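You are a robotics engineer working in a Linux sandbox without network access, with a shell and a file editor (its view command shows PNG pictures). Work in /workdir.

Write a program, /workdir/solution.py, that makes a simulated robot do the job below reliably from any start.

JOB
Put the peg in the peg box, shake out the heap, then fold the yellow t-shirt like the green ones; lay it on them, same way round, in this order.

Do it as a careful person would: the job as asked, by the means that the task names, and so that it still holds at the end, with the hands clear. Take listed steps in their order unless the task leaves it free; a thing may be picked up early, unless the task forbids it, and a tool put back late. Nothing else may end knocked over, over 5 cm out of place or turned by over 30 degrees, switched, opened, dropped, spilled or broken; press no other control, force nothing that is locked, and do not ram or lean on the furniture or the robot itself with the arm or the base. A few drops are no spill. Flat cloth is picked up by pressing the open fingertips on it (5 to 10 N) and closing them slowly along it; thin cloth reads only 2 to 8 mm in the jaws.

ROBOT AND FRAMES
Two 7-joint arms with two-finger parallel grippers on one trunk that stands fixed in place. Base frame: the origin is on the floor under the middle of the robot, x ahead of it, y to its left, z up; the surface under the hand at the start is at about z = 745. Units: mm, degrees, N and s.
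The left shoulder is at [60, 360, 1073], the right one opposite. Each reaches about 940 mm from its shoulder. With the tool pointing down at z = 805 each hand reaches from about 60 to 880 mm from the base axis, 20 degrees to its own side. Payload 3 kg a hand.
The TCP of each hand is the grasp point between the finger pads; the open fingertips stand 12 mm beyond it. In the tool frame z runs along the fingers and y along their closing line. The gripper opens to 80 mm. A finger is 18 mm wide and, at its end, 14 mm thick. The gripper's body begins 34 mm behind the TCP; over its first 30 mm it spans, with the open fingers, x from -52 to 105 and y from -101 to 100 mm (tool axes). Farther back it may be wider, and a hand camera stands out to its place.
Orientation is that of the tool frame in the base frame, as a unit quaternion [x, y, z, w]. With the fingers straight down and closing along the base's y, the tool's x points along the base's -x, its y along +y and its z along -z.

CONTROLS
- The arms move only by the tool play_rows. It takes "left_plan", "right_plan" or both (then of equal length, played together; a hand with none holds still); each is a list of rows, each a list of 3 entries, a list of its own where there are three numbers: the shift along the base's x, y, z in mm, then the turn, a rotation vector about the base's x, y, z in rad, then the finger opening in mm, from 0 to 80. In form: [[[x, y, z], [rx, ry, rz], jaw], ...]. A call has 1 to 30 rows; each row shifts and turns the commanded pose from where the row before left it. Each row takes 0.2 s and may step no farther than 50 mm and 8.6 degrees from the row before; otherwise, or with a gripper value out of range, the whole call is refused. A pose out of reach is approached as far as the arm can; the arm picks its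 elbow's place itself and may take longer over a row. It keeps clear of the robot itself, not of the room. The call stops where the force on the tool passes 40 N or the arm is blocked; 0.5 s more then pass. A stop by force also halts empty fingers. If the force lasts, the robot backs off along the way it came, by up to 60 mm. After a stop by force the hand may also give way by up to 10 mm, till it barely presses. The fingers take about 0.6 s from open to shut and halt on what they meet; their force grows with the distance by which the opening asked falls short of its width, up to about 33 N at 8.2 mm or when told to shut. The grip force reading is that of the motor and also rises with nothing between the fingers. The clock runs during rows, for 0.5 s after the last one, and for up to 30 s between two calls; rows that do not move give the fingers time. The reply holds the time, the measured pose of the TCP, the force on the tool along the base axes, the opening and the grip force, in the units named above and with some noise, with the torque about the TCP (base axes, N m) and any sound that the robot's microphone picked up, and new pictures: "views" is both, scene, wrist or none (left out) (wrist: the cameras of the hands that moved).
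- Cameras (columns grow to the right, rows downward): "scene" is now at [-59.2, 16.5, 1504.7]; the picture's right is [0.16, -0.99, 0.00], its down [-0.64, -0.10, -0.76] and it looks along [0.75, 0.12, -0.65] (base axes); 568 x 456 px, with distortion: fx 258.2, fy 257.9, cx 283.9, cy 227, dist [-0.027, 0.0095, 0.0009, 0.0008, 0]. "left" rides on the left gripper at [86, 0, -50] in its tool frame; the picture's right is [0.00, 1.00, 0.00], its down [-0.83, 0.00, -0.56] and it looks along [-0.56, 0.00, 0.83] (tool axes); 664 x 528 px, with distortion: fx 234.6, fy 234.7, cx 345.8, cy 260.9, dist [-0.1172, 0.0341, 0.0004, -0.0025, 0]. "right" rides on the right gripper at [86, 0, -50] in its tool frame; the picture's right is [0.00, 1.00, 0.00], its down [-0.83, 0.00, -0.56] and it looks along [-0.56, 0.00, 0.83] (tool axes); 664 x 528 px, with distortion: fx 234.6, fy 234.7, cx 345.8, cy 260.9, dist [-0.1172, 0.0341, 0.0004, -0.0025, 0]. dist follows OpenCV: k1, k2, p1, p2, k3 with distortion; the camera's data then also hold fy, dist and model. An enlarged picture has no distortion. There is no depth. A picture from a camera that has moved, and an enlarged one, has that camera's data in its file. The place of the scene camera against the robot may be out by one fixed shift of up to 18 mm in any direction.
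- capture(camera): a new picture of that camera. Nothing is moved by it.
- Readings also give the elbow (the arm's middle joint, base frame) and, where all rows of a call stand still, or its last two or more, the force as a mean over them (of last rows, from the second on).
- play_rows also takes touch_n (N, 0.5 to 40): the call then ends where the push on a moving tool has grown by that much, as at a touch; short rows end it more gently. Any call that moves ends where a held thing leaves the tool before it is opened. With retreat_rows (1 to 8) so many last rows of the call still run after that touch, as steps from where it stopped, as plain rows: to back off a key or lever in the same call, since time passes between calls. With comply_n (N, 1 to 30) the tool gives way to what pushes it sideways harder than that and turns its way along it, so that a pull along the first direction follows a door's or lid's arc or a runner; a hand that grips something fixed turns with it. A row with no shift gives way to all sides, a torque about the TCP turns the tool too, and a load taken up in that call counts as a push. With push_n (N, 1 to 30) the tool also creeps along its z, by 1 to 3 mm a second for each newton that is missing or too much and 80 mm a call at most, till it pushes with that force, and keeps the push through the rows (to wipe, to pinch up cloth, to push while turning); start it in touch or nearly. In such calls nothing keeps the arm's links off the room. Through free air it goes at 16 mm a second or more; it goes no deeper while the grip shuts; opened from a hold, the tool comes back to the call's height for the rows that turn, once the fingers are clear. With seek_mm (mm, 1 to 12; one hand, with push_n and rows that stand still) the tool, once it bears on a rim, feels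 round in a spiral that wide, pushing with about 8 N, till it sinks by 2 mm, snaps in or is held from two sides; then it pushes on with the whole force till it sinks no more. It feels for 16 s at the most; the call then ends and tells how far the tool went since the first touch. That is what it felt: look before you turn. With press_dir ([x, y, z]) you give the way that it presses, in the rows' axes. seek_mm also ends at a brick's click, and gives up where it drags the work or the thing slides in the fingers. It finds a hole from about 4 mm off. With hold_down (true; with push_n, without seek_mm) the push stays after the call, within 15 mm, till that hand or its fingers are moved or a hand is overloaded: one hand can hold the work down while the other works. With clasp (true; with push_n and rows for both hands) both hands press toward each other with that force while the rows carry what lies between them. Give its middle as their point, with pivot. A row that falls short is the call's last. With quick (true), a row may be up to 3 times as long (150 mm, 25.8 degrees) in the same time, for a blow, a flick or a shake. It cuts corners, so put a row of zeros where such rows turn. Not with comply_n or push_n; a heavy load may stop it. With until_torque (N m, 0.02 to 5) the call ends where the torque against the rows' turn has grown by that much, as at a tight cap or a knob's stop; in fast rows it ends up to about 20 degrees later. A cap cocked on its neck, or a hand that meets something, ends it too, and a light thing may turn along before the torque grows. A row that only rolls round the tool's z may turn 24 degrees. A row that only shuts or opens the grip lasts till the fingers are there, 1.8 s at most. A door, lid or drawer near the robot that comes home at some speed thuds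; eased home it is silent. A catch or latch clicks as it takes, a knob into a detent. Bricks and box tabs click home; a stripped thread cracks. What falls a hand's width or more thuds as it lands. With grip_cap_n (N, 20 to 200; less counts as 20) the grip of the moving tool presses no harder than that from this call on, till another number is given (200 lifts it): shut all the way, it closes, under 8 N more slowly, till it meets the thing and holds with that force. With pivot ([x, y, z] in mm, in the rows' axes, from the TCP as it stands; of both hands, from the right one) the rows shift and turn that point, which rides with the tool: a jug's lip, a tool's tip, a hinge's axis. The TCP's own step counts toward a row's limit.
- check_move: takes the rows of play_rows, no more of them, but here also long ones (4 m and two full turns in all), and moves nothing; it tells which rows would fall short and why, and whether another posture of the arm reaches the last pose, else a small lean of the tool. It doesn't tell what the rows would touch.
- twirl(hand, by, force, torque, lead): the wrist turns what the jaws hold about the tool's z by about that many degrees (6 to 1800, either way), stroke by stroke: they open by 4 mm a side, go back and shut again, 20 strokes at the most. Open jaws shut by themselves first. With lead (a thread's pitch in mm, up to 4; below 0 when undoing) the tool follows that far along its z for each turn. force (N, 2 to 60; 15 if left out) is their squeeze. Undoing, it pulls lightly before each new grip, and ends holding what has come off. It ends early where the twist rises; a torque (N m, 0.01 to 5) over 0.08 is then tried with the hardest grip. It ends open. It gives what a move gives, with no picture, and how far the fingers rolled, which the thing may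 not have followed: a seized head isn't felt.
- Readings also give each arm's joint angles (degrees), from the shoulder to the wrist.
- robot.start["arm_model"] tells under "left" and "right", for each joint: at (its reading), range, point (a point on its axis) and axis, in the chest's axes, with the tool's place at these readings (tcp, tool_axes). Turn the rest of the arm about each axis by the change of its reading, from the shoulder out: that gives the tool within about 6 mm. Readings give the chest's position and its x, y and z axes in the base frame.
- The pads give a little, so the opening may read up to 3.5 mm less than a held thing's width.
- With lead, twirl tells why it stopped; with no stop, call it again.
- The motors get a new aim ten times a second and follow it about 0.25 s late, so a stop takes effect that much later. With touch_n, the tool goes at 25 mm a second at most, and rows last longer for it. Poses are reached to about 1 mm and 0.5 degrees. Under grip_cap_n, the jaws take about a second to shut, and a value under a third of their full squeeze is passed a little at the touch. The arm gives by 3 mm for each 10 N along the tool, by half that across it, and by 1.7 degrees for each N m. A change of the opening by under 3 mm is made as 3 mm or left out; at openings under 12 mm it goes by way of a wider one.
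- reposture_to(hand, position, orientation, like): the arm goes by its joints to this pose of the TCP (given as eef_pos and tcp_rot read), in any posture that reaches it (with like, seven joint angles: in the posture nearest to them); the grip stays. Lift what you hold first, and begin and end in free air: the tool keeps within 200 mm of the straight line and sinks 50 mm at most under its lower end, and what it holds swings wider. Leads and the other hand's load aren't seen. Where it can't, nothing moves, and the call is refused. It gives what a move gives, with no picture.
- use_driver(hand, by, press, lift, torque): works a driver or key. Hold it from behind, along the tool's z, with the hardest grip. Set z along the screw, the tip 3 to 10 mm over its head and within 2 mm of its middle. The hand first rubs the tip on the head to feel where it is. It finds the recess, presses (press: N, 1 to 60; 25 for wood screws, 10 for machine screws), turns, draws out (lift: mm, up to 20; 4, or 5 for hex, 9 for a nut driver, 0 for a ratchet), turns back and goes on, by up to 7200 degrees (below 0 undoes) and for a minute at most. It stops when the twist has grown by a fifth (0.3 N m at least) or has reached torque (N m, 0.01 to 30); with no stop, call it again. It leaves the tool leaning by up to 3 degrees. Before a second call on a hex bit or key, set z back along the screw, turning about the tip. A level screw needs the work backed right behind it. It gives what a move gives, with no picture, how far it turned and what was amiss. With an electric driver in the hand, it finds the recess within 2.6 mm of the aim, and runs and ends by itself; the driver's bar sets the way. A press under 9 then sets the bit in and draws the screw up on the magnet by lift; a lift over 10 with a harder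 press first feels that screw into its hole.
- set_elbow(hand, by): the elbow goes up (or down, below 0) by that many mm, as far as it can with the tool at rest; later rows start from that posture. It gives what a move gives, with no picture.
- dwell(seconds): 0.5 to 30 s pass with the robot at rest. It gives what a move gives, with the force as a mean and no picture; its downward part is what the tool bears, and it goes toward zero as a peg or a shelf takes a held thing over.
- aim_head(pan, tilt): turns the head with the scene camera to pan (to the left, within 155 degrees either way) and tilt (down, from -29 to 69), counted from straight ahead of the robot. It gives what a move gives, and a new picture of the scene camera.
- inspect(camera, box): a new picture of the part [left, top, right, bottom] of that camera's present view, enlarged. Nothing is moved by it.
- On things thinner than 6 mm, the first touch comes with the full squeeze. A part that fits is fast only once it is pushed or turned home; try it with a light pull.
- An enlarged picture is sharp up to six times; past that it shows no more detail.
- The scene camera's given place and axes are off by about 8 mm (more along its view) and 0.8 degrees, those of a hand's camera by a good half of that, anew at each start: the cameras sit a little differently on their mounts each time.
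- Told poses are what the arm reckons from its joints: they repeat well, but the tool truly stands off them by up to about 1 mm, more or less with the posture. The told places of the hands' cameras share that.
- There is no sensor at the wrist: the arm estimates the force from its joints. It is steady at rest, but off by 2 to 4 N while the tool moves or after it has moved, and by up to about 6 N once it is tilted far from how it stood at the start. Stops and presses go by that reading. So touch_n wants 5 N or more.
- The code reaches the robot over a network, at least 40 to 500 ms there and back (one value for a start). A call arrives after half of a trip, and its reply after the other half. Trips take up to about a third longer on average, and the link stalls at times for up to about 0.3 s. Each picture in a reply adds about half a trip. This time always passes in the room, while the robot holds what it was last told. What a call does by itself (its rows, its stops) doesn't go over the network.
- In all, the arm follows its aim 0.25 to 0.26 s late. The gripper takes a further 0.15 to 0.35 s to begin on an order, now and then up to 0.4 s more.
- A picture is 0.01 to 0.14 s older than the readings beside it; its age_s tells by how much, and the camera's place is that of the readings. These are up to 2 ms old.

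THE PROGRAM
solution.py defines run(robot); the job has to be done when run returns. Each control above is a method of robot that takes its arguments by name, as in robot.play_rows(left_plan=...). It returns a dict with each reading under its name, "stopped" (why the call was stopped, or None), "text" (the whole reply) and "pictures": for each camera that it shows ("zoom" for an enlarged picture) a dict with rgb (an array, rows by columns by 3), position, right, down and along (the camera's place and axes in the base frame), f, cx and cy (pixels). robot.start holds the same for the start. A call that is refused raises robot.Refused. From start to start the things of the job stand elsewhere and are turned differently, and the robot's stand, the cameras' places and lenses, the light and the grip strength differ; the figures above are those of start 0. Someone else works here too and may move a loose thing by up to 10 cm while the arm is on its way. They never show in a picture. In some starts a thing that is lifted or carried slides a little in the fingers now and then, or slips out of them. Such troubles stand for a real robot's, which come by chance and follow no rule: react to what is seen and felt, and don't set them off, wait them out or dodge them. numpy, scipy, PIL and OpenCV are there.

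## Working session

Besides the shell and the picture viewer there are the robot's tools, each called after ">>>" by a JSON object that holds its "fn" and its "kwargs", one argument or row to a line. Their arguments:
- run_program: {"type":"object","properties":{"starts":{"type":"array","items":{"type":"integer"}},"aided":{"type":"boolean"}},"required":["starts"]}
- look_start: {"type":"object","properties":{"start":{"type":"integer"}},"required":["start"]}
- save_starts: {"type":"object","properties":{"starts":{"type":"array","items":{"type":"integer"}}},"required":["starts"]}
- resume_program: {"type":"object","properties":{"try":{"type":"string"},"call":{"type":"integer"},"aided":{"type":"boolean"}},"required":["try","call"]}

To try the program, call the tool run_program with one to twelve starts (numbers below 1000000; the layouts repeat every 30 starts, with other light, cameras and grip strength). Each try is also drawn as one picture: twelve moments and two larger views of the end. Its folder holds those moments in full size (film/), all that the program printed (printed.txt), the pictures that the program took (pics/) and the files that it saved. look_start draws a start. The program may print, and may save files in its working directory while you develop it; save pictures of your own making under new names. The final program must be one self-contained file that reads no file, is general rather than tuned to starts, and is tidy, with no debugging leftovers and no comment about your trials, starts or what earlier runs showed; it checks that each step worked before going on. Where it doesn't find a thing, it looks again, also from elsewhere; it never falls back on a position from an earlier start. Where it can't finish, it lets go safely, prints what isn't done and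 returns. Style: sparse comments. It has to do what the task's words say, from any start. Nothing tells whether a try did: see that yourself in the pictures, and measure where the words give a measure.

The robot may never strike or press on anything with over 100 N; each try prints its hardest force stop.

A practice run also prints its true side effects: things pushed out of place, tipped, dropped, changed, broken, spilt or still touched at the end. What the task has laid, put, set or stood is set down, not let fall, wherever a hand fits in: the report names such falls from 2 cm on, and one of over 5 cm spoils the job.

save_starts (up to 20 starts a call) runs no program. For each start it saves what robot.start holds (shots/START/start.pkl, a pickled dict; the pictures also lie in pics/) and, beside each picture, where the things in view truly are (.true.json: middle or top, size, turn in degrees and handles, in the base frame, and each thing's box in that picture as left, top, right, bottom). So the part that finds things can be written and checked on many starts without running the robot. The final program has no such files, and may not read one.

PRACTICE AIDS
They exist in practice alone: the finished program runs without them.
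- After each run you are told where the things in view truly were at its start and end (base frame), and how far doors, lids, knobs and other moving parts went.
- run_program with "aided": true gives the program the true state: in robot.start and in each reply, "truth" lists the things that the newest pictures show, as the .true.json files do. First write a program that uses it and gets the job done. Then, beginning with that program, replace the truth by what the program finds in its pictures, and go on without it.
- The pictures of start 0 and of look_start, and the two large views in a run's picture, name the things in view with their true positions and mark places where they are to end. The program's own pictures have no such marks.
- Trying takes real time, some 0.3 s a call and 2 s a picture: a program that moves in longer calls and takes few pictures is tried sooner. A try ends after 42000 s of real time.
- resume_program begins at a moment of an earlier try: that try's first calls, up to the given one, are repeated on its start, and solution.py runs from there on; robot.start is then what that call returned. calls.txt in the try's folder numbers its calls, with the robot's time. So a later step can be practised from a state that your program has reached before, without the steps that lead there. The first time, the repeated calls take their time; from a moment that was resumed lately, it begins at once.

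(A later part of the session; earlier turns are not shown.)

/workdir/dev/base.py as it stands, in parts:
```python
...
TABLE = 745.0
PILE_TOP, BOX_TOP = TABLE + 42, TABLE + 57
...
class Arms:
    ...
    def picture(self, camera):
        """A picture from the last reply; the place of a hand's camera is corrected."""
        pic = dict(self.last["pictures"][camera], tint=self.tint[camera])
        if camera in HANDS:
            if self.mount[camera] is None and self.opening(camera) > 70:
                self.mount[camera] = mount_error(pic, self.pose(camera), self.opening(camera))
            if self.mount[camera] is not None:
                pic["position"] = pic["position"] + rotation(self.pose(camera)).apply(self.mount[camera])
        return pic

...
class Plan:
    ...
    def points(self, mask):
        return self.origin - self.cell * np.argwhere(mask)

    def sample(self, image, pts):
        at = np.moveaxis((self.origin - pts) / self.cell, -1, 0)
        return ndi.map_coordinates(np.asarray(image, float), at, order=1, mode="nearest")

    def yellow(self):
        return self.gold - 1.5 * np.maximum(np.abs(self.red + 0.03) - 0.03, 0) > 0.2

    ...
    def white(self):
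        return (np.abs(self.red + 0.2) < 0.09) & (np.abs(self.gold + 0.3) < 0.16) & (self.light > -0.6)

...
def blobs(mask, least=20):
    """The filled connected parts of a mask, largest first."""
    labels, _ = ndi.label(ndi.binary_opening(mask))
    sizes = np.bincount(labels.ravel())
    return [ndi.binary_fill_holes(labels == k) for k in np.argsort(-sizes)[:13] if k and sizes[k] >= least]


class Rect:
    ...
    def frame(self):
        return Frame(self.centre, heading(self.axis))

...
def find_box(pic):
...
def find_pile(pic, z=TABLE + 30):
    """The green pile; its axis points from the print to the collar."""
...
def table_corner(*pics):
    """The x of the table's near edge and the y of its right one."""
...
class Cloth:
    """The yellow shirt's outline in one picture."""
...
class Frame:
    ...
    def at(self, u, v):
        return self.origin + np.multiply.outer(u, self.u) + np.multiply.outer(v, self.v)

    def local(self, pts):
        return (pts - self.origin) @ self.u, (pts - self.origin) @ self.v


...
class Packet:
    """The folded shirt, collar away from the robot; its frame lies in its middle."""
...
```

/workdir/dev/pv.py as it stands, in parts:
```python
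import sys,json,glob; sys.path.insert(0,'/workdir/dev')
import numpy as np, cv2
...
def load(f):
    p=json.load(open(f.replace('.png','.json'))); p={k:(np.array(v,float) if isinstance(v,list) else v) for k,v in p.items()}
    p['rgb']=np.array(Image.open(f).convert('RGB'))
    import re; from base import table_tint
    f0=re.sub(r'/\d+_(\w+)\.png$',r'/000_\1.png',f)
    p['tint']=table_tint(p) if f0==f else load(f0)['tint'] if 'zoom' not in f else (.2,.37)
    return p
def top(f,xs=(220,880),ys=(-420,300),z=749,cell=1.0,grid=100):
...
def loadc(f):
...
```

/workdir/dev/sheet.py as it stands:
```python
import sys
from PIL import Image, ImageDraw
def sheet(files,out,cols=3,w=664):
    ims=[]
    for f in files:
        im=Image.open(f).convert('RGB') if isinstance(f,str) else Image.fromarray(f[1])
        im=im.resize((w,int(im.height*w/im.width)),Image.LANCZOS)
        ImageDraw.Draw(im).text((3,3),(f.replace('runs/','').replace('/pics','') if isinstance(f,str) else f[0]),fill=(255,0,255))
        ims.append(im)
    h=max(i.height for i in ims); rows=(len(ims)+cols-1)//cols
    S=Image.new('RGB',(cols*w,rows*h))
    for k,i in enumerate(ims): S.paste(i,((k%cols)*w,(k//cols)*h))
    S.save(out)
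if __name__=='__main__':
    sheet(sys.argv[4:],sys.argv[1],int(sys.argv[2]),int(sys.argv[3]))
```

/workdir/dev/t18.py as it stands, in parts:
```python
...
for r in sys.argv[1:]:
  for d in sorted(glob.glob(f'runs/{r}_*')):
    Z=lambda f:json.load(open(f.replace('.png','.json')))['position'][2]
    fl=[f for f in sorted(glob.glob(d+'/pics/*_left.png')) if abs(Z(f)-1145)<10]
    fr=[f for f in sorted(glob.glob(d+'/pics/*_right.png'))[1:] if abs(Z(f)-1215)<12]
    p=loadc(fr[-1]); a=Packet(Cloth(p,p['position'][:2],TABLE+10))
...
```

View /workdir/out/b.png

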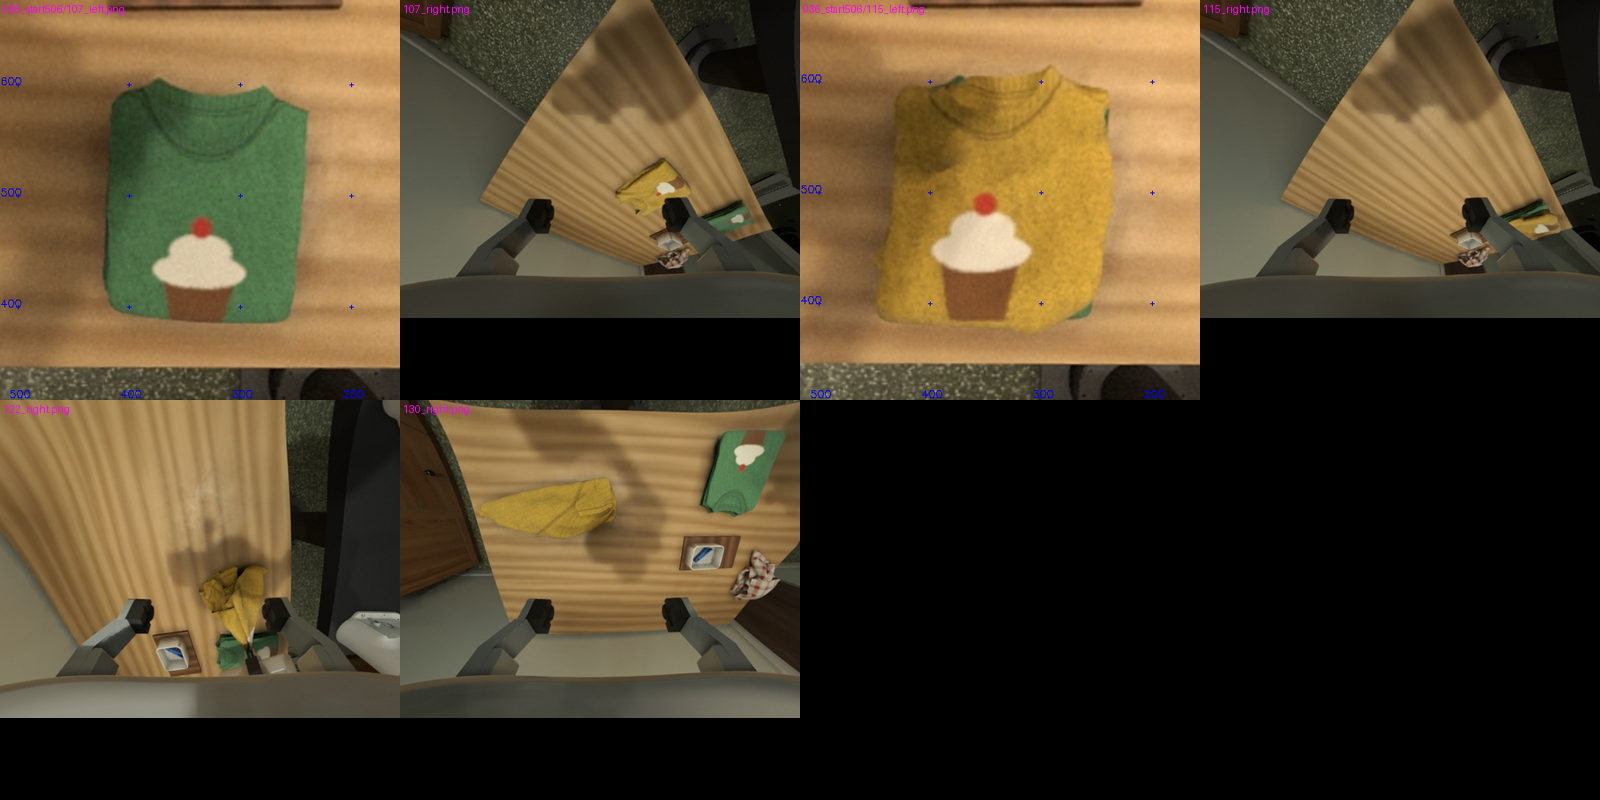

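```bash
cd /workdir; sed -n '/^class Plan/,/^class Rect/p' dev/p2_vision.py; cat dev/e7.py | head -60; cat > dev/t21.py <<'E'
import sys,glob,pickle; sys.path.insert(0,'/workdir/dev')
from pv import *
from base import *
out=[]
for r in ('031','032','033','034','035','036'):
  for d in sorted(glob.glob(f'runs/{r}_*')):
    Z=lambda f:json.load(open(f.replace('.png','.json')))['position'][2]
    fl=[f for f in sorted(glob.glob(d+'/pics/*_left.png')) if abs(Z(f)-1145)<10]
    fr=[f for f in sorted(glob.glob(d+'/pics/*_right.png'))[1:] if abs(Z(f)-1215)<12]
    if len(fl)<2 or not fr: continue
    try:
        p=loadc(fr[-1]); q=loadc(fl[-1])
        for kind,pic,z in (('t',p,TABLE+10),('p',q,PILE_TOP+10)):
            c=Cloth(pic,pic['position'][:2],z)
            if c.area<8000: continue
            k=Packet(c)
            if k.front_up and 160<k.width<215 and 190<k.length<250: out.append((d[5:].replace('_start','.')+kind,pic,z))
    except Exception as e: print(d,e)
pickle.dump(out,open('out/packets.pkl','wb')); print(len(out))
E
python3 dev/t21.py
```

```text
class Plan:
    """A picture redrawn to scale on the level plane at height z."""

    def __init__(self, pic, z=TABLE, cell=2.0, about=(640, 0), half=(480, 820)):
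        self.cell, self.origin = cell, np.add(about, half).astype(float)
        grid = self.origin - cell * np.moveaxis(np.indices([int(2 * h / cell) for h in half]), 0, -1)
        world = np.dstack([grid, np.full(grid.shape[:2], z)])
        uv = project(pic, world).astype(np.float32)
        self.rgb = cv2.remap(pic["rgb"], uv[..., 0], uv[..., 1], cv2.INTER_LINEAR)
        self.seen = ((uv > 0) & (uv < np.subtract(pic["rgb"].shape[1::-1], 1))).all(-1)
        smooth = cv2.GaussianBlur(self.rgb.astype(np.float32), (0, 0), 0.8)
        r, g, b = np.moveaxis(np.log(smooth + 6), -1, 0)
        wood_rg, wood_gb, wood_b = wood_colour(pic)
        # Colours are taken relative to the table's; a clipped red channel says nothing about hue.
        self.red, self.gold, self.light = r - g - wood_rg, g - b - wood_gb, b - wood_b
        self.red[(smooth[..., 0] > 245) & (self.red < 0) & (self.gold > -0.15)] = 0

    def points(self, mask):
        return self.origin - self.cell * np.argwhere(mask)

    def sample(self, image, pts):
        at = np.moveaxis((self.origin - pts) / self.cell, -1, 0)
        return ndi.map_coordinates(np.asarray(image, float), at, order=1, mode="nearest")

    def yellow(self):
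        return self.gold - 1.5 * np.maximum(np.abs(self.red + 0.03) - 0.03, 0) > 0.2

    def blue(self):
        return (self.gold < -0.46) & (self.red < -0.33)

    def green(self):
        return (self.red < -0.48) & (self.gold > -0.3)

    def white(self):
        return (np.abs(self.red + 0.2) < 0.09) & (np.abs(self.gold + 0.3) < 0.16) & (self.light > -0.6)

    def brown(self):
        return (self.red - 0.6 * self.gold > 0.13) & (self.red > 0)

    def wood(self):
        return (np.abs(self.red - 0.4 * self.gold) < 0.07) & (np.abs(self.gold - 0.03) < 0.17) & (self.light > -0.9)


def table_tint(pic):
    """The table's log ratios of red to green and green to blue, as this camera shows them."""
    rgb = cv2.blur(pic["rgb"], (5, 5))
    u, v = project(pic, np.mgrid[360:940:12, -400:450:12, TABLE:TABLE + 1].reshape(3, -1).T).astype(int).T
    seen = (u >= 0) & (u < rgb.shape[1]) & (v >= 0) & (v < 0.8 * rgb.shape[0])
    r, g, b = np.log(rgb[v[seen], u[seen]] + 6.0).T
    return (np.median(r - g), np.median(g - b)) if seen.sum() > 300 else (0.2, 0.37)


def wood_colour(pic):
    px = cv2.resize(pic["rgb"], None, fx=0.25, fy=0.25, interpolation=cv2.INTER_AREA).reshape(-1, 3).astype(float)
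    (r, g, b), (rg, gb) = np.log(px + 6).T, pic["tint"]
    wood = (np.abs(r - g - rg - 0.02) < 0.16) & (np.abs(g - b - gb - 0.03) < 0.18) & (g - b - gb > r - g - rg - 0.16)
    wood &= (px[:, 0] < 250) & (px[:, 1] > 60)
    if wood.sum() < 50:
        return rg, gb, np.median(b)
    return np.median((r - g)[wood]), np.median((g - b)[wood]), np.median(b[wood])


def blobs(mask, least=20):
    """The filled connected parts of a mask, largest first."""
    labels, _ = ndi.label(ndi.binary_opening(mask))
    sizes = np.bincount(labels.ravel())
    return [ndi.binary_fill_holes(labels == k) for k in np.argsort(-sizes)[:13] if k and sizes[k] >= least]


class Rect:

TUNE = {}
PILES = {0: (444, 469), 1: (448, 397), 3: (436, 304), 4: (389, 461), 5: (442, 209), 7: (370, 338), 9: (407, 143), 10: (412, 355), 20: (405, 186), 24: (377, 277), 27: (509, 277), 28: (398, 294)}
# function, n-th call in it, share of its rows, hand
FAULT = {0: ("fold_length", 1, 0.8, "left"), 9: ("shallow",), 27: ("long",),
         1: ("carry", 2, 0.7, "left"), 5: ("carry", 2, 0.87, "right"), 7: ("shallow",),
         3: ("fold_side", 1, 0.45, "left"), 20: ("fold_side", 4, 0.45, "right"),
         4: ("long",), 10: ("long",), 24: ("offset",), 28: ("pile",)}
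class Faulty:
    def __init__(s, robot, fault):
        s.r, s.fault, s.count, s.start, s.Refused = robot, fault, 0, robot.start, robot.Refused
    def __getattr__(s, name):
        return getattr(s.r, name)
    def play_rows(s, **kw):
        who = [f.name for f in traceback.extract_stack() if f.name not in ("move", "play", "call", "play_rows")][-1]
        if who == s.fault[0]:
            s.count += 1
            if s.count == s.fault[1]:
                plans = {k: v[:max(1, round(len(v) * s.fault[2]))] for k, v in kw.items() if "plan" in k}
                s.r.play_rows(**{**kw, **plans})
                key = s.fault[3] + "_plan"
                s.r.play_rows(**{key: [[[0, 0, 0], [0, 0, 0], 80]] * 3})
                rep = dict(s.r.play_rows(**{key: [[[0, 0, 8], [0, 0, 0], 0], [[0, 0, 0], [0, 0, 0], 0], [[0, 0, 0], [0, 0, 0], 0]]}, views="wrist"))
                rep["stopped"] = "the held thing left the tool"; rep["text"] += "\nFAULT left the tool"
                return rep
        return s.r.play_rows(**kw)
def long_fold(arms, cloth, frame):
    """Fold the shoulders over onto the hem."""
    ahead, gap = Frame(frame.origin, frame.angle - 180), 144
    if not lift_shoulders(arms, cloth, ahead, gap):
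        return False
    # Lifting the shoulders draws the hem nearer, to where both hands can take it later.
    aside = {h: ahead.at(-SIDE[h] * gap / 2, LENGTH)[1] - SHOULDER[h][1] for h in HANDS}
    reach = min(SHOULDER[h][0] + math.sqrt(728 ** 2 - aside[h] ** 2) for h in HANDS)
    slide = np.clip(ahead.at(0, LENGTH)[0] - reach, 0, 120)
    hem = LENGTH - slide
    rise = abreast(ahead, 20 + max(0, 40 - 2 * slide), TABLE + max(90, 55 + 1.27 * slide), gap)
    if arms.move(rise, abreast(ahead, hem - 280, TABLE + 150, gap), abreast(ahead, hem - 170, TABLE + 165, gap), speed=45, views="wrist"):
        seen = Cloth(arms.picture("right"), ahead.at(0, hem))
        found = hem - 100 + np.median([seen.edge(ahead.at(u, hem - 100), ahead.v) for u in (-60, -30, 0, 30, 60)])
        note(arms, "hem", slide, hem, found)
        over = Frame(ahead.at(6, found if abs(found - hem) < 70 else hem) + 22 * ahead.v, ahead.angle)
        way = ((-107, 135, -4), (-54, 90, -8), (-31, 50, -11), (-24, 20, -13))
        if arms.move(*(abreast(over, v, TABLE + z, gap, pitch) for v, z, pitch in way), speed=45):
            # The fingers stroke the collar flat as they leave.
            let_go(arms, dict.fromkeys(HANDS, ahead.v), 32, 40, -3)
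    put_down(arms, ahead.v)
    return True


run6, real_carry = run, carry
def carry(arms, area, packet, there):
    global pinch
    kind = TUNE.pop("fault", None)
    if kind == "shallow":
        keep = pinch
        def pinch(arms, spots, opening, least):
            xy, yaw, lean = spots["right"]
            return keep(arms, {**spots, "right": (xy + (22, 0), yaw, lean)}, 50, least)
        try:
96
```

```bash
cd /workdir; cat > dev/t22.py <<'E'
import sys,glob,pickle,time; sys.path.insert(0,'/workdir/dev')
from pv import *
from base import *
def collar(cloth, frame, length):
    shade = np.log(cloth.plan.rgb[..., :2].sum(-1) + 12.0)
    lines = np.clip(ndi.gaussian_laplace(shade, 1.0), -0.02, 0.02)
    u = np.linspace(-46, 46, 31)
    shifts = np.mgrid[-50:51:2, -95:-34:2, -12:13:6, 0.012:0.021:0.004].reshape(4, -1, 1)
    du, dv, turn, bend = shifts
    arc = frame.at(du + u, length / 2 + dv + np.radians(turn) * u + bend * u ** 2)
    score = cloth.plan.sample(lines, arc).mean(1)
    k = score.argmax()
    rival = score[np.abs(du[:, 0] - du[k, 0]) > 16].max()
    return du[k, 0], dv[k, 0], turn[k, 0], bend[k, 0], score[k], rival, arc[k]
ims=[]
for name,pic,z in pickle.load(open('out/packets.pkl','rb')):
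    c=Cloth(pic,pic['position'][:2],z); k=Packet(c)
    t=time.time(); du,dv,turn,bend,s,rv,arc=collar(c,k.frame,k.length); t=time.time()-t
    print(f'{name}:{du:.0f},{dv:.0f},{turn:.0f},{bend*1000:.0f} s{s*1000:.0f}/{rv*1000:.0f}',end=' | ')
    o=k.frame.origin
    _,im=top(pic,(o[0]-20,o[0]+135),(o[1]-125,o[1]+125),z=z,cell=1.1,grid=2000)
    for p in arc[::5]: cv2.circle(im,(int((o[1]+125-p[1])/1.1),int((o[0]+135-p[0])/1.1)),1,(255,0,0),-1)
    ims.append((f'{name} {du:.0f}',im))
print(t)
sheet(ims,'out/b.png',8,227)
E
python3 dev/t22.py
```

```text
033.391t:-12,-67,-6,12 s16/10 | 033.391p:-6,-55,6,12 s18/8 | 033.392t:12,-61,12,12 s16/11 | 033.392p:4,-57,6,12 s18/10 | 033.393t:-12,-69,0,12 s17/6 | 033.393p:-16,-59,0,12 s15/9 | 033.394t:10,-67,6,12 s18/13 | 033.394p:2,-59,0,12 s14/10 | 033.395t:-14,-67,12,12 s17/15 | 033.395p:-12,-57,12,12 s13/9 | 033.397t:-8,-75,6,12 s17/8 | 033.397p:-2,-51,0,16 s10/8 | 033.399t:-18,-69,-6,12 s17/7 | 033.399p:-14,-61,12,12 s15/13 | 033.404t:-16,-67,-12,12 s15/13 | 033.404p:8,-57,12,12 s17/13 | 033.410t:6,-69,12,12 s18/17 | 033.410p:6,-55,12,12 s17/17 | 033.414t:8,-69,12,12 s19/16 | 033.414p:16,-61,6,12 s17/10 | 033.415t:10,-71,12,12 s17/16 | 033.415p:-4,-59,-6,12 s16/12 | 033.419t:-2,-67,12,12 s17/14 | 033.419p:-14,-61,6,12 s16/9 | 034.420t:8,-55,12,12 s18/13 | 034.420p:2,-55,-6,16 s14/12 | 034.426t:-10,-69,-12,12 s19/15 | 034.426p:-2,-57,0,12 s18/7 | 034.428t:14,-65,12,12 s18/14 | 034.428p:10,-65,6,12 s16/10 | 034.430t:14,-69,-6,12 s16/13 | 034.430p:14,-51,-12,12 s15/10 | 034.431t:-8,-73,-6,12 s16/12 | 034.431p:-2,-61,0,12 s16/9 | 034.432t:4,-69,-12,12 s17/15 | 034.432p:10,-69,0,12 s16/9 | 034.433t:8,-65,-12,12 s14/13 | 034.433p:10,-59,-12,12 s15/10 | 034.435t:-10,-73,-12,12 s17/16 | 034.435p:-2,-61,6,12 s17/8 | 034.436t:-6,-71,0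,16 s17/8 | 034.436p:-4,-57,0,12 s17/8 | 034.437t:-4,-69,-12,12 s16/16 | 034.437p:-4,-61,0,12 s17/8 | 034.440t:10,-71,0,12 s17/7 | 034.440p:10,-55,0,12 s17/11 | 034.441t:-4,-71,-6,12 s15/11 | 034.441p:0,-63,0,12 s18/8 | 035.450t:-6,-71,-6,12 s16/10 | 035.450p:-2,-63,12,12 s17/13 | 035.451t:4,-69,6,12 s19/11 | 035.451p:-14,-61,-6,12 s18/10 | 035.453t:2,-67,-12,12 s16/14 | 035.453p:2,-63,-12,12 s14/10 | 035.454t:-10,-65,0,12 s12/9 | 035.454p:-10,-41,-6,12 s14/11 | 035.455t:-18,-69,-12,12 s14/14 | 035.455p:-12,-63,12,16 s17/7 | 035.457t:4,-43,0,16 s16/11 | 035.457p:8,-63,0,12 s14/10 | 035.459t:30,-75,12,12 s16/15 | 035.459p:4,-61,-12,12 s18/17 | 035.460t:2,-65,0,12 s16/11 | 035.460p:-10,-51,-6,12 s16/13 | 035.470t:-6,-71,-6,12 s17/10 | 035.470p:-8,-61,-12,16 s15/8 | 035.474t:-12,-69,0,12 s17/7 | 035.474p:-24,-57,-12,12 s16/15 | 035.477t:2,-71,0,12 s16/8 | 035.477p:-6,-43,-12,12 s15/13 | 035.478t:-2,-71,-12,12 s17/15 | 035.478p:2,-51,-12,12 s15/11 | 036.482t:14,-67,12,12 s16/13 | 036.482p:4,-55,12,12 s19/17 | 036.489t:8,-69,12,12 s18/16 | 036.489p:-10,-61,-6,12 s16/10 | 036.494t:0,-65,-12,12 s16/15 | 036.494p:8,-53,0,12 s16/8 | 036.496t:6,-69,6,12 s16/10 | 036.496p:18,-47,12,12 s11/9 | 036.498t:0,-69,-12,12 s16/15 | 036.498p:6,-55,-6,12 s15/10 | 036.502t:16,-63,12,12 s13/12 | 036.502p:8,-61,12,12 s16/13 | 036.503t:-4,-65,-12,12 s15/15 | 036.503p:-6,-55,-6,12 s16/12 | 036.505t:-8,-69,-12,12 s14/11 | 036.505p:-2,-61,0,12 s13/11 | 036.506t:0,-69,0,12 s18/10 | 036.506p:-6,-57,0,12 s17/8 | 036.507t:2,-67,6,12 s16/10 | 036.507p:-8,-63,0,12 s18/10 | 036.508t:28,-71,12,12 s16/15 | 036.508p:18,-55,0,12 s14/10 | 036.509t:0,-71,-12,12 s15/13 | 036.509p:2,-53,-6,12 s15/10 | 0.04901313781738281
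```

View /workdir/out/b.png

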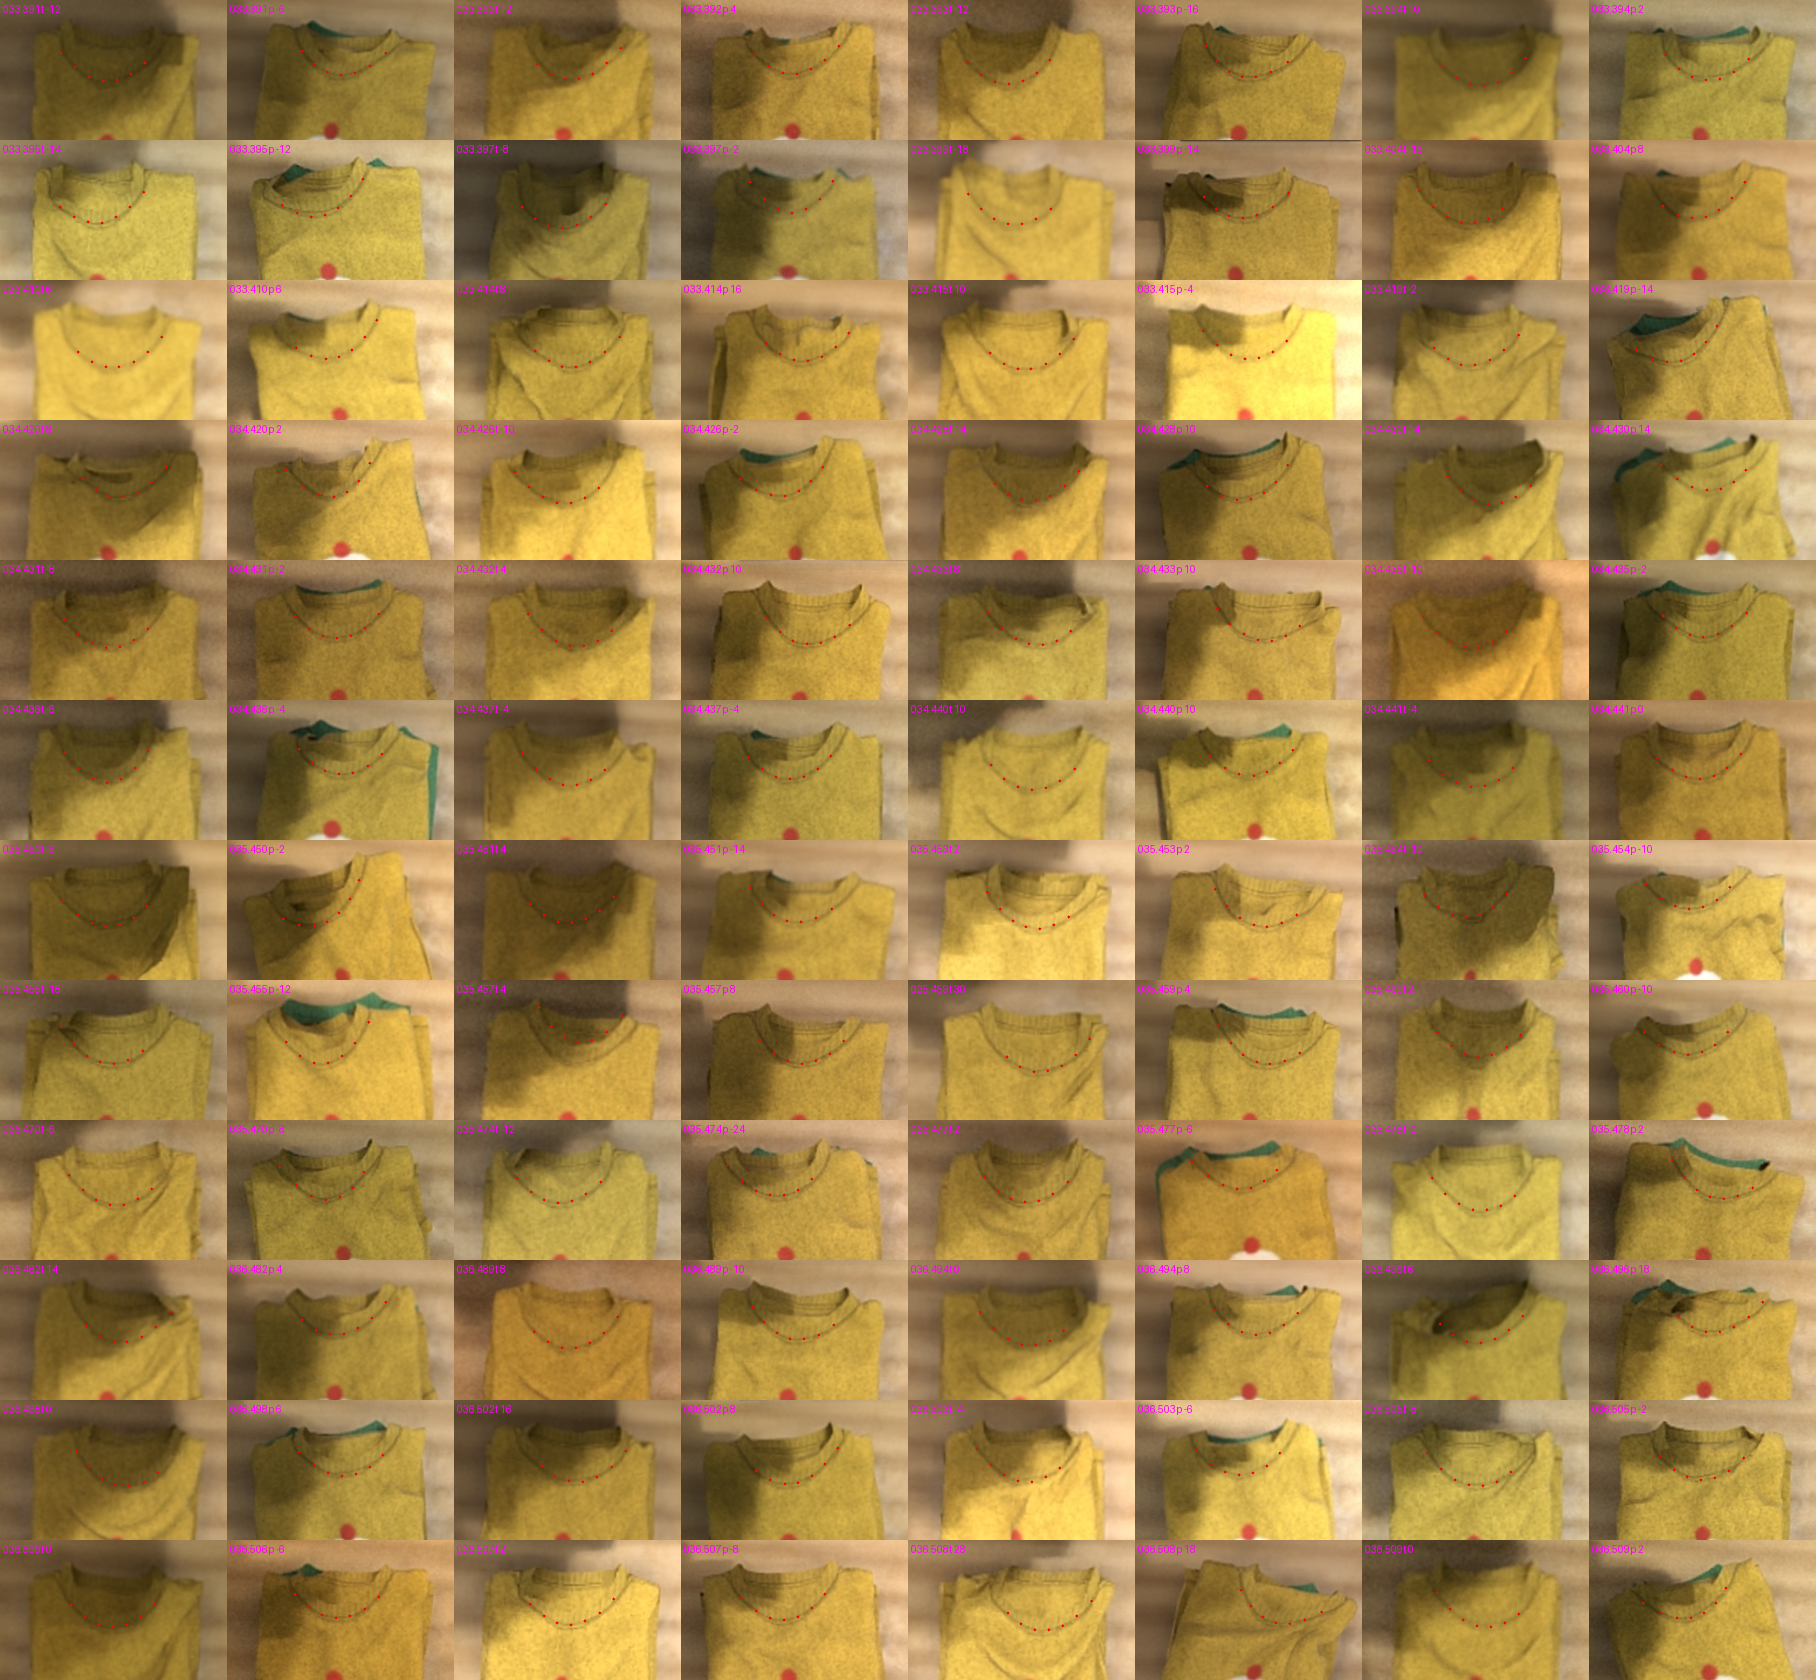

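```bash
cd /workdir; cat > dev/t22.py <<'E'
import sys,glob,pickle,time; sys.path.insert(0,'/workdir/dev')
from pv import *
from base import *
def collar(cloth, frame, length):
    shade = np.log(cloth.plan.rgb[..., :2].sum(-1) + 12.0)
    lines = np.clip(ndi.gaussian_laplace(shade, 1.0), -0.02, 0.02)
    u = np.linspace(-50, 50, 31)
    du, dv = np.mgrid[-50:51:2, -95:-34:2].reshape(2, -1, 1)
    arc = frame.at(du + u, length / 2 + dv + 0.0125 * u ** 2)
    score = cloth.plan.sample(lines, arc).mean(1)
    k = score.argmax()
    ridges = ndi.gaussian_laplace(shade, 2.0) * 4
    U, V = np.mgrid[-72:73:2, -20:length/2-30:2].reshape(2, -1)
    keep = (V < length / 2 + dv[k, 0] - 14 + 0.0125 * (U - du[k, 0]) ** 2) & (cloth.plan.sample(ndi.distance_transform_edt(cloth.plan.yellow()), frame.at(U, V)) > 7)
    r = cloth.plan.sample(ridges, frame.at(U[keep], V[keep]))
    return du[k, 0], dv[k, 0], score[k], np.percentile(np.abs(r), 95) * 1000, arc[k]
R=[]
for name,pic,z in pickle.load(open('out/packets.pkl','rb')):
    if name[-1]!='p': continue
    c=Cloth(pic,pic['position'][:2],z); k=Packet(c)
    du,dv,s,w,arc=collar(c,k.frame,k.length)
    o=k.frame.origin
    _,im=top(pic,(o[0]-125,o[0]+130),(o[1]-120,o[1]+120),z=z,cell=1.06,grid=2000)
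    for p in arc[::5]: cv2.circle(im,(int((o[1]+120-p[1])/1.06),int((o[0]+130-p[0])/1.06)),1,(255,0,0),-1)
    R.append((w,f'{name} {du:.0f} {dv:.0f} s{s*1000:.0f} w{w:.0f}',im))
R.sort(key=lambda r:-r[0])
print(' | '.join(r[1] for r in R))
sheet([r[1:] for r in R],'out/b.png',8,227)
E
python3 dev/t22.py
```

```text
034.430p 22 -53 s10 w71 | 036.508p 18 -55 s12 w59 | 034.440p 10 -55 s16 w56 | 035.454p 6 -37 s11 w56 | 035.478p 12 -55 s12 w54 | 035.459p 14 -63 s16 w52 | 033.414p 12 -61 s16 w51 | 033.393p -16 -59 s13 w50 | 035.450p -8 -63 s15 w50 | 034.436p -4 -57 s15 w48 | 033.394p 4 -59 s13 w48 | 036.509p 6 -55 s14 w48 | 036.496p 6 -47 s9 w47 | 034.432p 10 -71 s16 w46 | 034.435p -6 -61 s13 w45 | 036.505p -2 -61 s14 w45 | 036.503p -2 -55 s16 w44 | 034.420p 14 -43 s10 w44 | 033.419p -18 -61 s13 w44 | 033.392p 0 -57 s17 w43 | 033.415p 0 -59 s16 w43 | 033.391p -10 -55 s18 w43 | 036.502p 0 -63 s14 w43 | 036.498p 10 -55 s14 w42 | 035.453p 10 -65 s11 w41 | 036.506p -6 -57 s18 w41 | 033.404p 2 -59 s16 w41 | 036.494p 8 -53 s14 w41 | 036.507p -8 -63 s18 w41 | 034.433p 18 -61 s11 w40 | 034.426p -2 -57 s19 w40 | 033.397p -12 -57 s9 w40 | 035.470p -2 -59 s15 w38 | 035.451p -10 -63 s16 w38 | 036.489p -6 -61 s13 w38 | 034.428p 6 -65 s16 w38 | 034.441p 0 -63 s16 w38 | 034.437p -4 -61 s16 w37 | 033.395p -16 -53 s10 w37 | 034.431p -2 -61 s17 w36 | 035.457p 10 -65 s12 w36 | 033.410p -4 -57 s16 w36 | 035.460p -2 -53 s13 w36 | 035.474p -14 -59 s15 w35 | 033.399p -24 -65 s12 w34 | 035.477p 6 -47 s13 w33 | 036.482p -4 -57 s18 w32 | 035.455p -18 -63 s10 w27
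```

View /workdir/out/b.png

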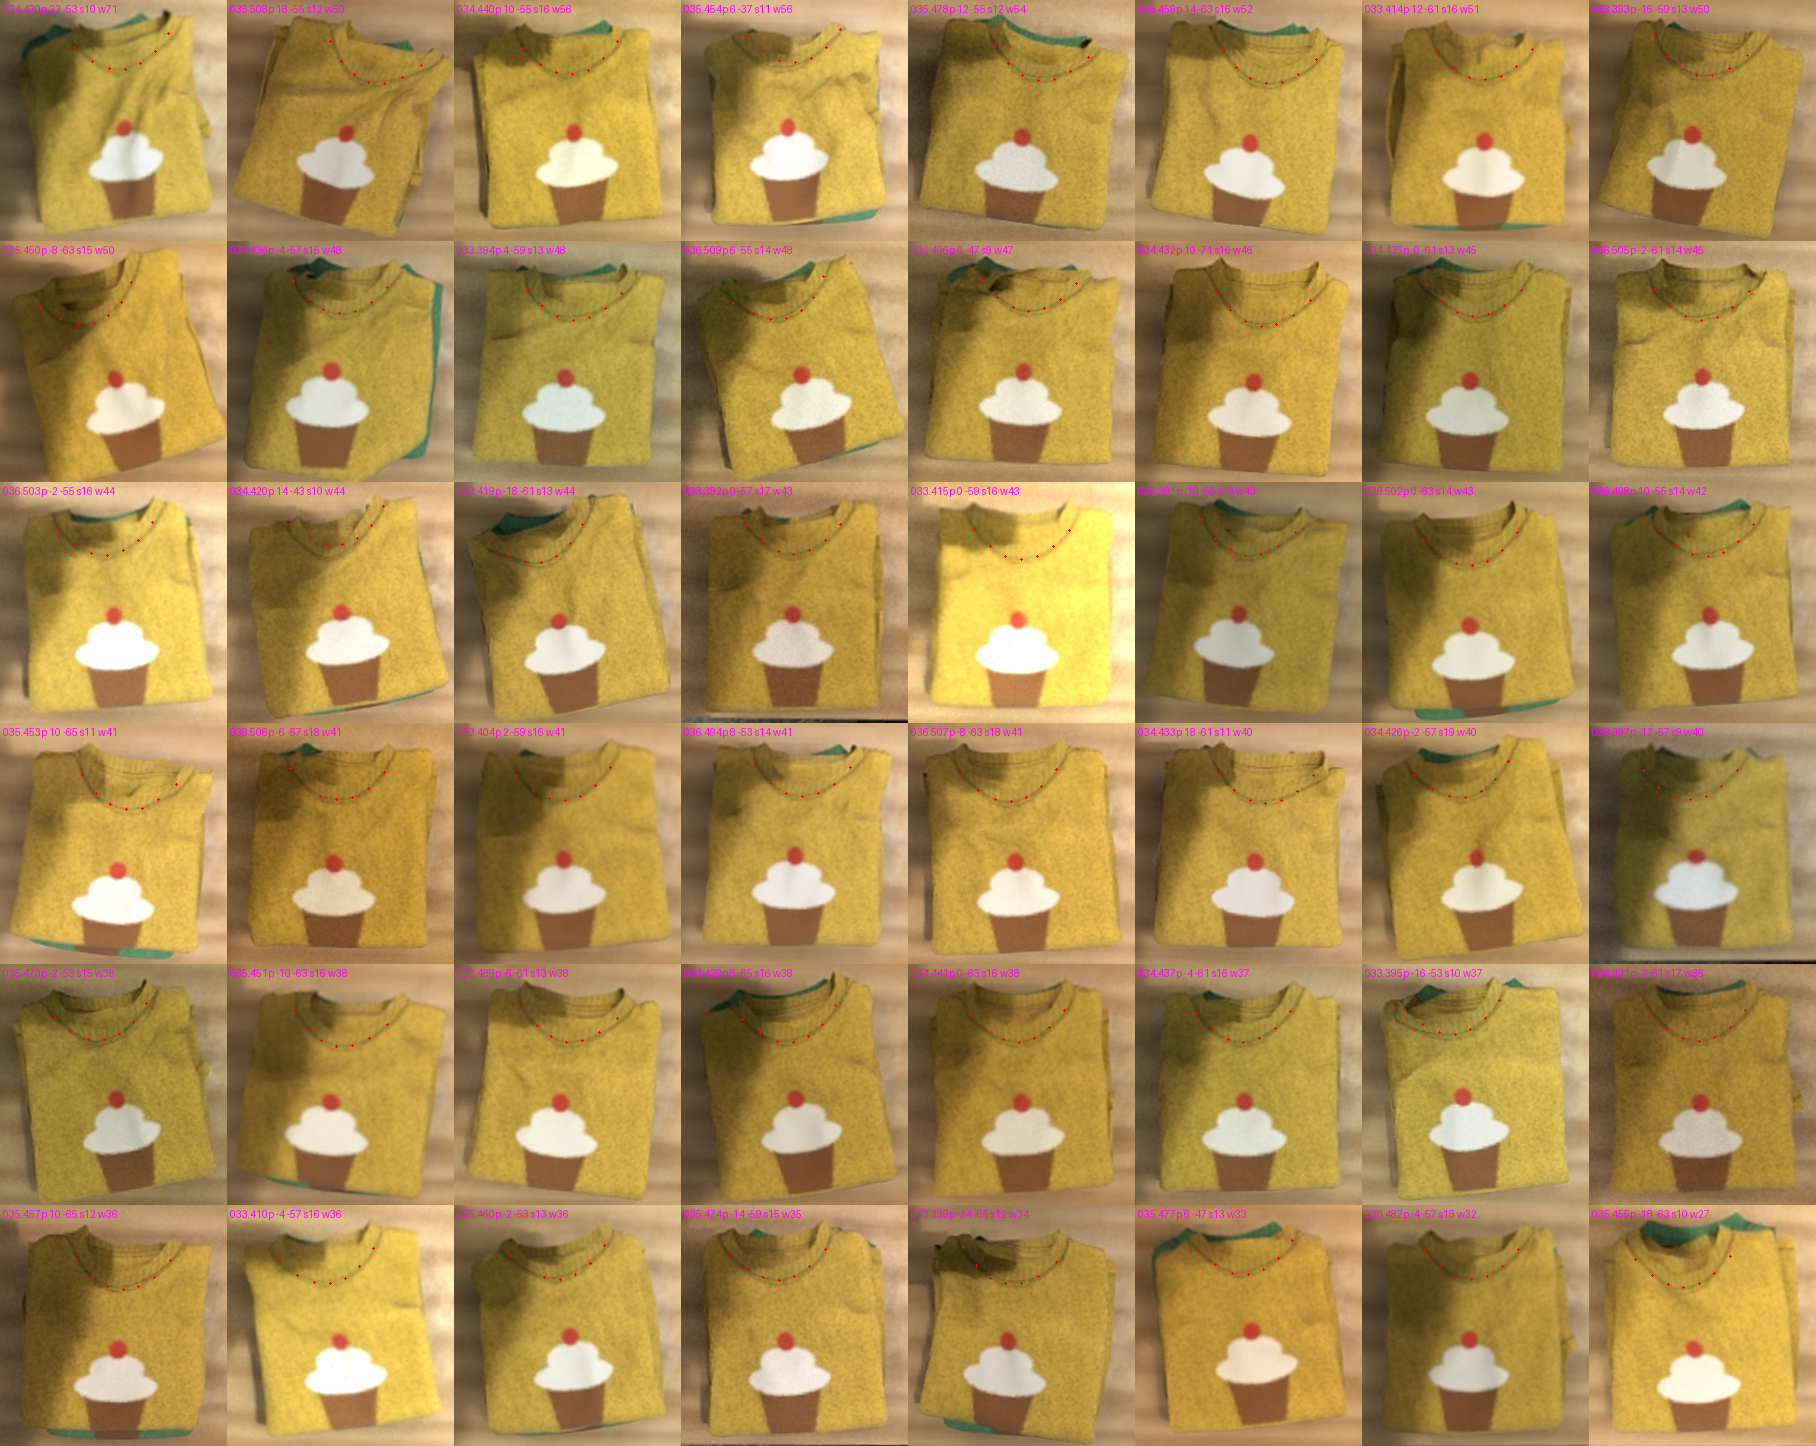

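```bash
cd /workdir; awk 'NR>=86 && NR<=135 {printf "%s:%.1f%s ", $1, $2-p, ($4=="play_rows"?"":"R")} {p=$2}' runs/036_start506/calls.txt; echo; cat > dev/t23.py <<'E'
import sys,glob,pickle; sys.path.insert(0,'/workdir/dev')
from pv import *
from base import *
d='runs/036_start506/pics/'
print({c:tuple(np.round(load(d+f'000_{c}.png')['tint'],3).tolist()) for c in ('left','right','scene')})
pl=loadc(d+'107_left.png'); pile=find_pile(pl); box=find_box(loadc(d+'000_left.png'))
print(pile.centre,box.centre,box.length,box.width,box.axis,table_corner(pl),table_corner(loadc(d+'000_right.png')))
ims=[]
for n in (130,144,158,171,186,200,254,267):
    ims.append(top(d+f'{n}_right.png',(400,800),(-620,60),cell=1.5))
sheet(ims,'out/b.png',4,454)
E
python3 dev/t23.py
```

```text
86:1.3R 87:1.7 88:2.1 89:8.1 90:6.6 91:2.5 92:2.8 93:3.7 94:1.9 95:1.5 96:5.7 97:1.8 98:2.7 99:3.6 100:1.8 101:4.0 102:5.5 103:3.2 104:2.6 105:9.1 106:1.8 107:1.1 108:6.0 109:1.9 110:2.5 111:3.4 112:2.9 113:3.6 114:5.6 115:2.5 116:3.2 117:3.6 118:1.8 119:1.1 120:6.7 121:2.6 122:2.5 123:2.9 124:1.9 125:3.3 126:5.5 127:2.5 128:2.4 129:5.1 130:1.9 131:1.2 132:6.0 133:1.9 134:2.5 135:1.5R 
{'left': (0.266, 0.461), 'right': (0.221, 0.461), 'scene': (0.229, 0.45)}
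[494.48620605 335.75076294] [746. 270.] 118.0 98.0 [6.123234e-17 1.000000e+00] [ 328. -468.] [ 444. -512.]
```

View /workdir/out/b.png

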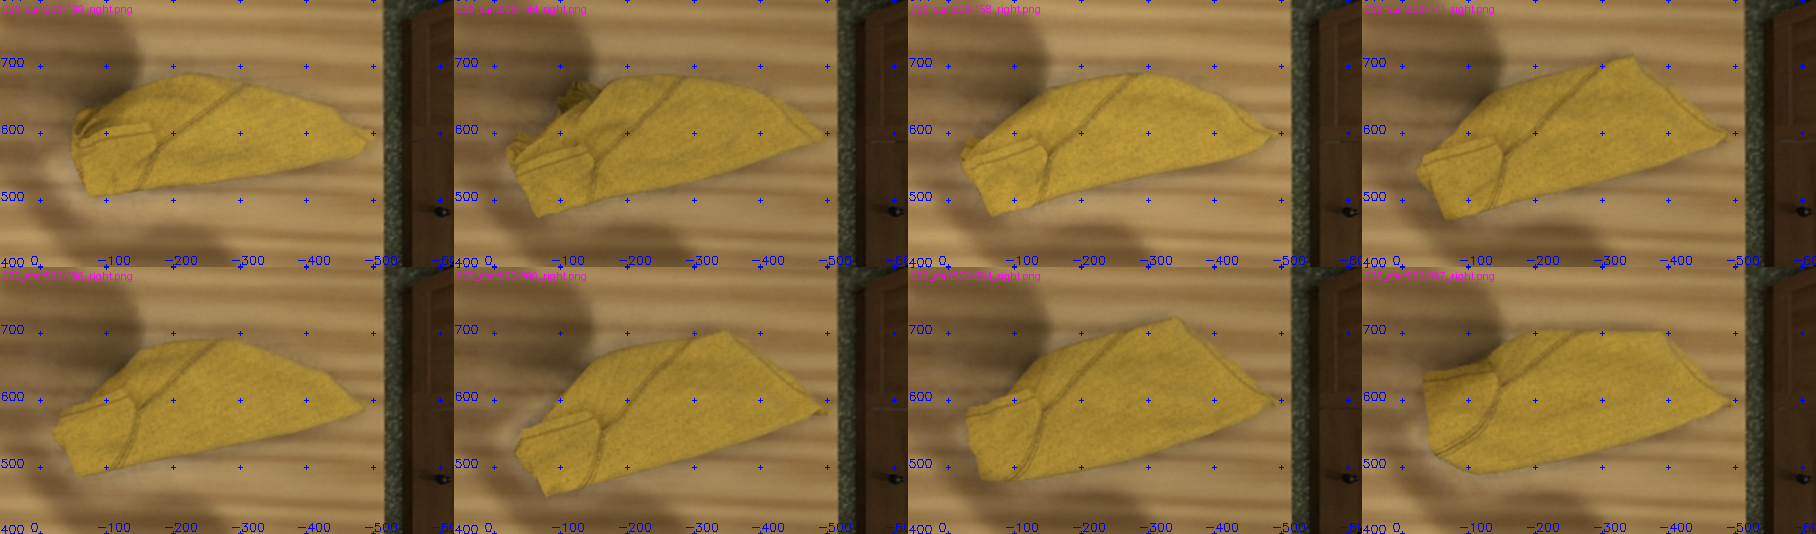

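```bash
cd /workdir; python3 - <<'E'
import glob,collections
C=collections.Counter(); seqs=[]
for f in sorted(glob.glob('runs/0[23]*/log.txt')):
    s=[l.split()[2] for l in open(f) if l.startswith('NOTE state')]
    if int(f[5:8])<26: continue
    k=0
    for a in s:
        if k: C[k,a=='hung']+=1
        k=k+1 if a=='hung' else 0
    if 'hung hung hung' in ' '.join(s): seqs.append((f[5:-8],' '.join(x[:2] for x in s)))
print(sorted(C.items())); print(*seqs,sep='\n')
E
```

```text
[((1, False), 52), ((1, True), 10), ((2, False), 7), ((2, True), 3), ((3, False), 2), ((3, True), 1), ((4, False), 1)]
('032_start339', 'st hu hu hu sp hu sp hu sp hu sp hu')
('032_start354', 'st hu hu hu sp hu sp hu sp hu sp hu')
('032_start369', 'st hu sp sp hu hu hu hu sp hu sp hu')
```

```bash
cd /workdir; cat > dev/t24.py <<'E'
import sys,glob,pickle,time; sys.path.insert(0,'/workdir/dev')
from pv import *
from base import *
def collar(cloth, frame, length):
    shade = np.log(cloth.plan.rgb[..., :2].sum(-1) + 12.0)
    lines = np.clip(ndi.gaussian_laplace(shade, 1.0), -0.02, 0.02)
    u = np.linspace(-50, 50, 31)
    du, dv = np.mgrid[-50:51:2, -95:-34:2].reshape(2, -1, 1)
    return du[cloth.plan.sample(lines, frame.at(du + u, length / 2 + dv + 0.0125 * u ** 2)).mean(1).argmax(),0]
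R={}
for name,pic,z in pickle.load(open('out/packets.pkl','rb')):
    c=Cloth(pic,pic['position'][:2],z); k=Packet(c)
    m=k.frame.local(c.plan.points(blobs(c.mask&c.plan.white(),400)[0]).mean(0))[0]
    R.setdefault(name[:-1],[]).extend([int(collar(c,k.frame,k.length)),round(m)])
print(' '.join(f'{k}{v}'.replace(' ','') for k,v in R.items()))
A=np.array([v for k,v in R.items() if k>'034']); print(A.mean(0),A.std(0),np.corrcoef(A.T).round(2))
E
python3 dev/t24.py
```

```text
033.391[-6,-8,-10,-10] 033.392[4,-5,0,-3] 033.393[-12,-6,-16,-7] 033.394[6,-2,4,-2] 033.395[-22,-13,-16,-12] 033.397[-12,-11,-12,-7] 033.399[-14,-9,-24,-10] 033.404[-4,-9,2,-8] 033.410[-2,-3,-4,-2] 033.414[-2,3,12,8] 033.415[2,-5,0,-4] 033.419[-12,-15,-18,-13] 034.420[0,-5,14,-1] 034.426[-2,-1,-2,-1] 034.428[8,-3,6,0] 034.430[18,10,22,7] 034.431[-4,-5,-2,-4] 034.432[14,5,10,6] 034.433[16,7,18,6] 034.435[-2,-2,-6,-5] 034.436[-6,-12,-4,-11] 034.437[4,-5,-4,-6] 034.440[8,7,10,6] 034.441[0,-5,0,-2] 035.450[-2,-3,-8,-2] 035.451[0,-8,-10,-7] 035.453[12,8,10,6] 035.454[-10,-9,6,-8] 035.455[-8,-4,-18,-6] 035.457[4,3,10,3] 035.459[20,4,14,3] 035.460[2,-1,-2,2] 035.470[-2,0,-2,1] 035.474[-12,-7,-14,-8] 035.477[2,4,6,4] 035.478[6,0,12,2] 036.482[6,-9,-4,-7] 036.489[0,-4,-6,-6] 036.494[10,0,8,-1] 036.496[4,-2,6,0] 036.498[8,7,10,7] 036.502[4,-6,0,-7] 036.503[4,-3,-2,0] 036.505[2,1,-2,2] 036.506[0,-7,-6,-6] 036.507[-2,-7,-8,-7] 036.508[18,7,18,8] 036.509[8,2,6,3]
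[ 3.55555556 -1.19444444  2.38888889 -0.80555556] [7.617394   5.53182431 9.33118361 5.21653059] [[1.   0.76 0.78 0.76]
 [0.76 1.   0.72 0.95]
 [0.78 0.72 1.   0.77]
 [0.76 0.95 0.77 1.  ]]
```

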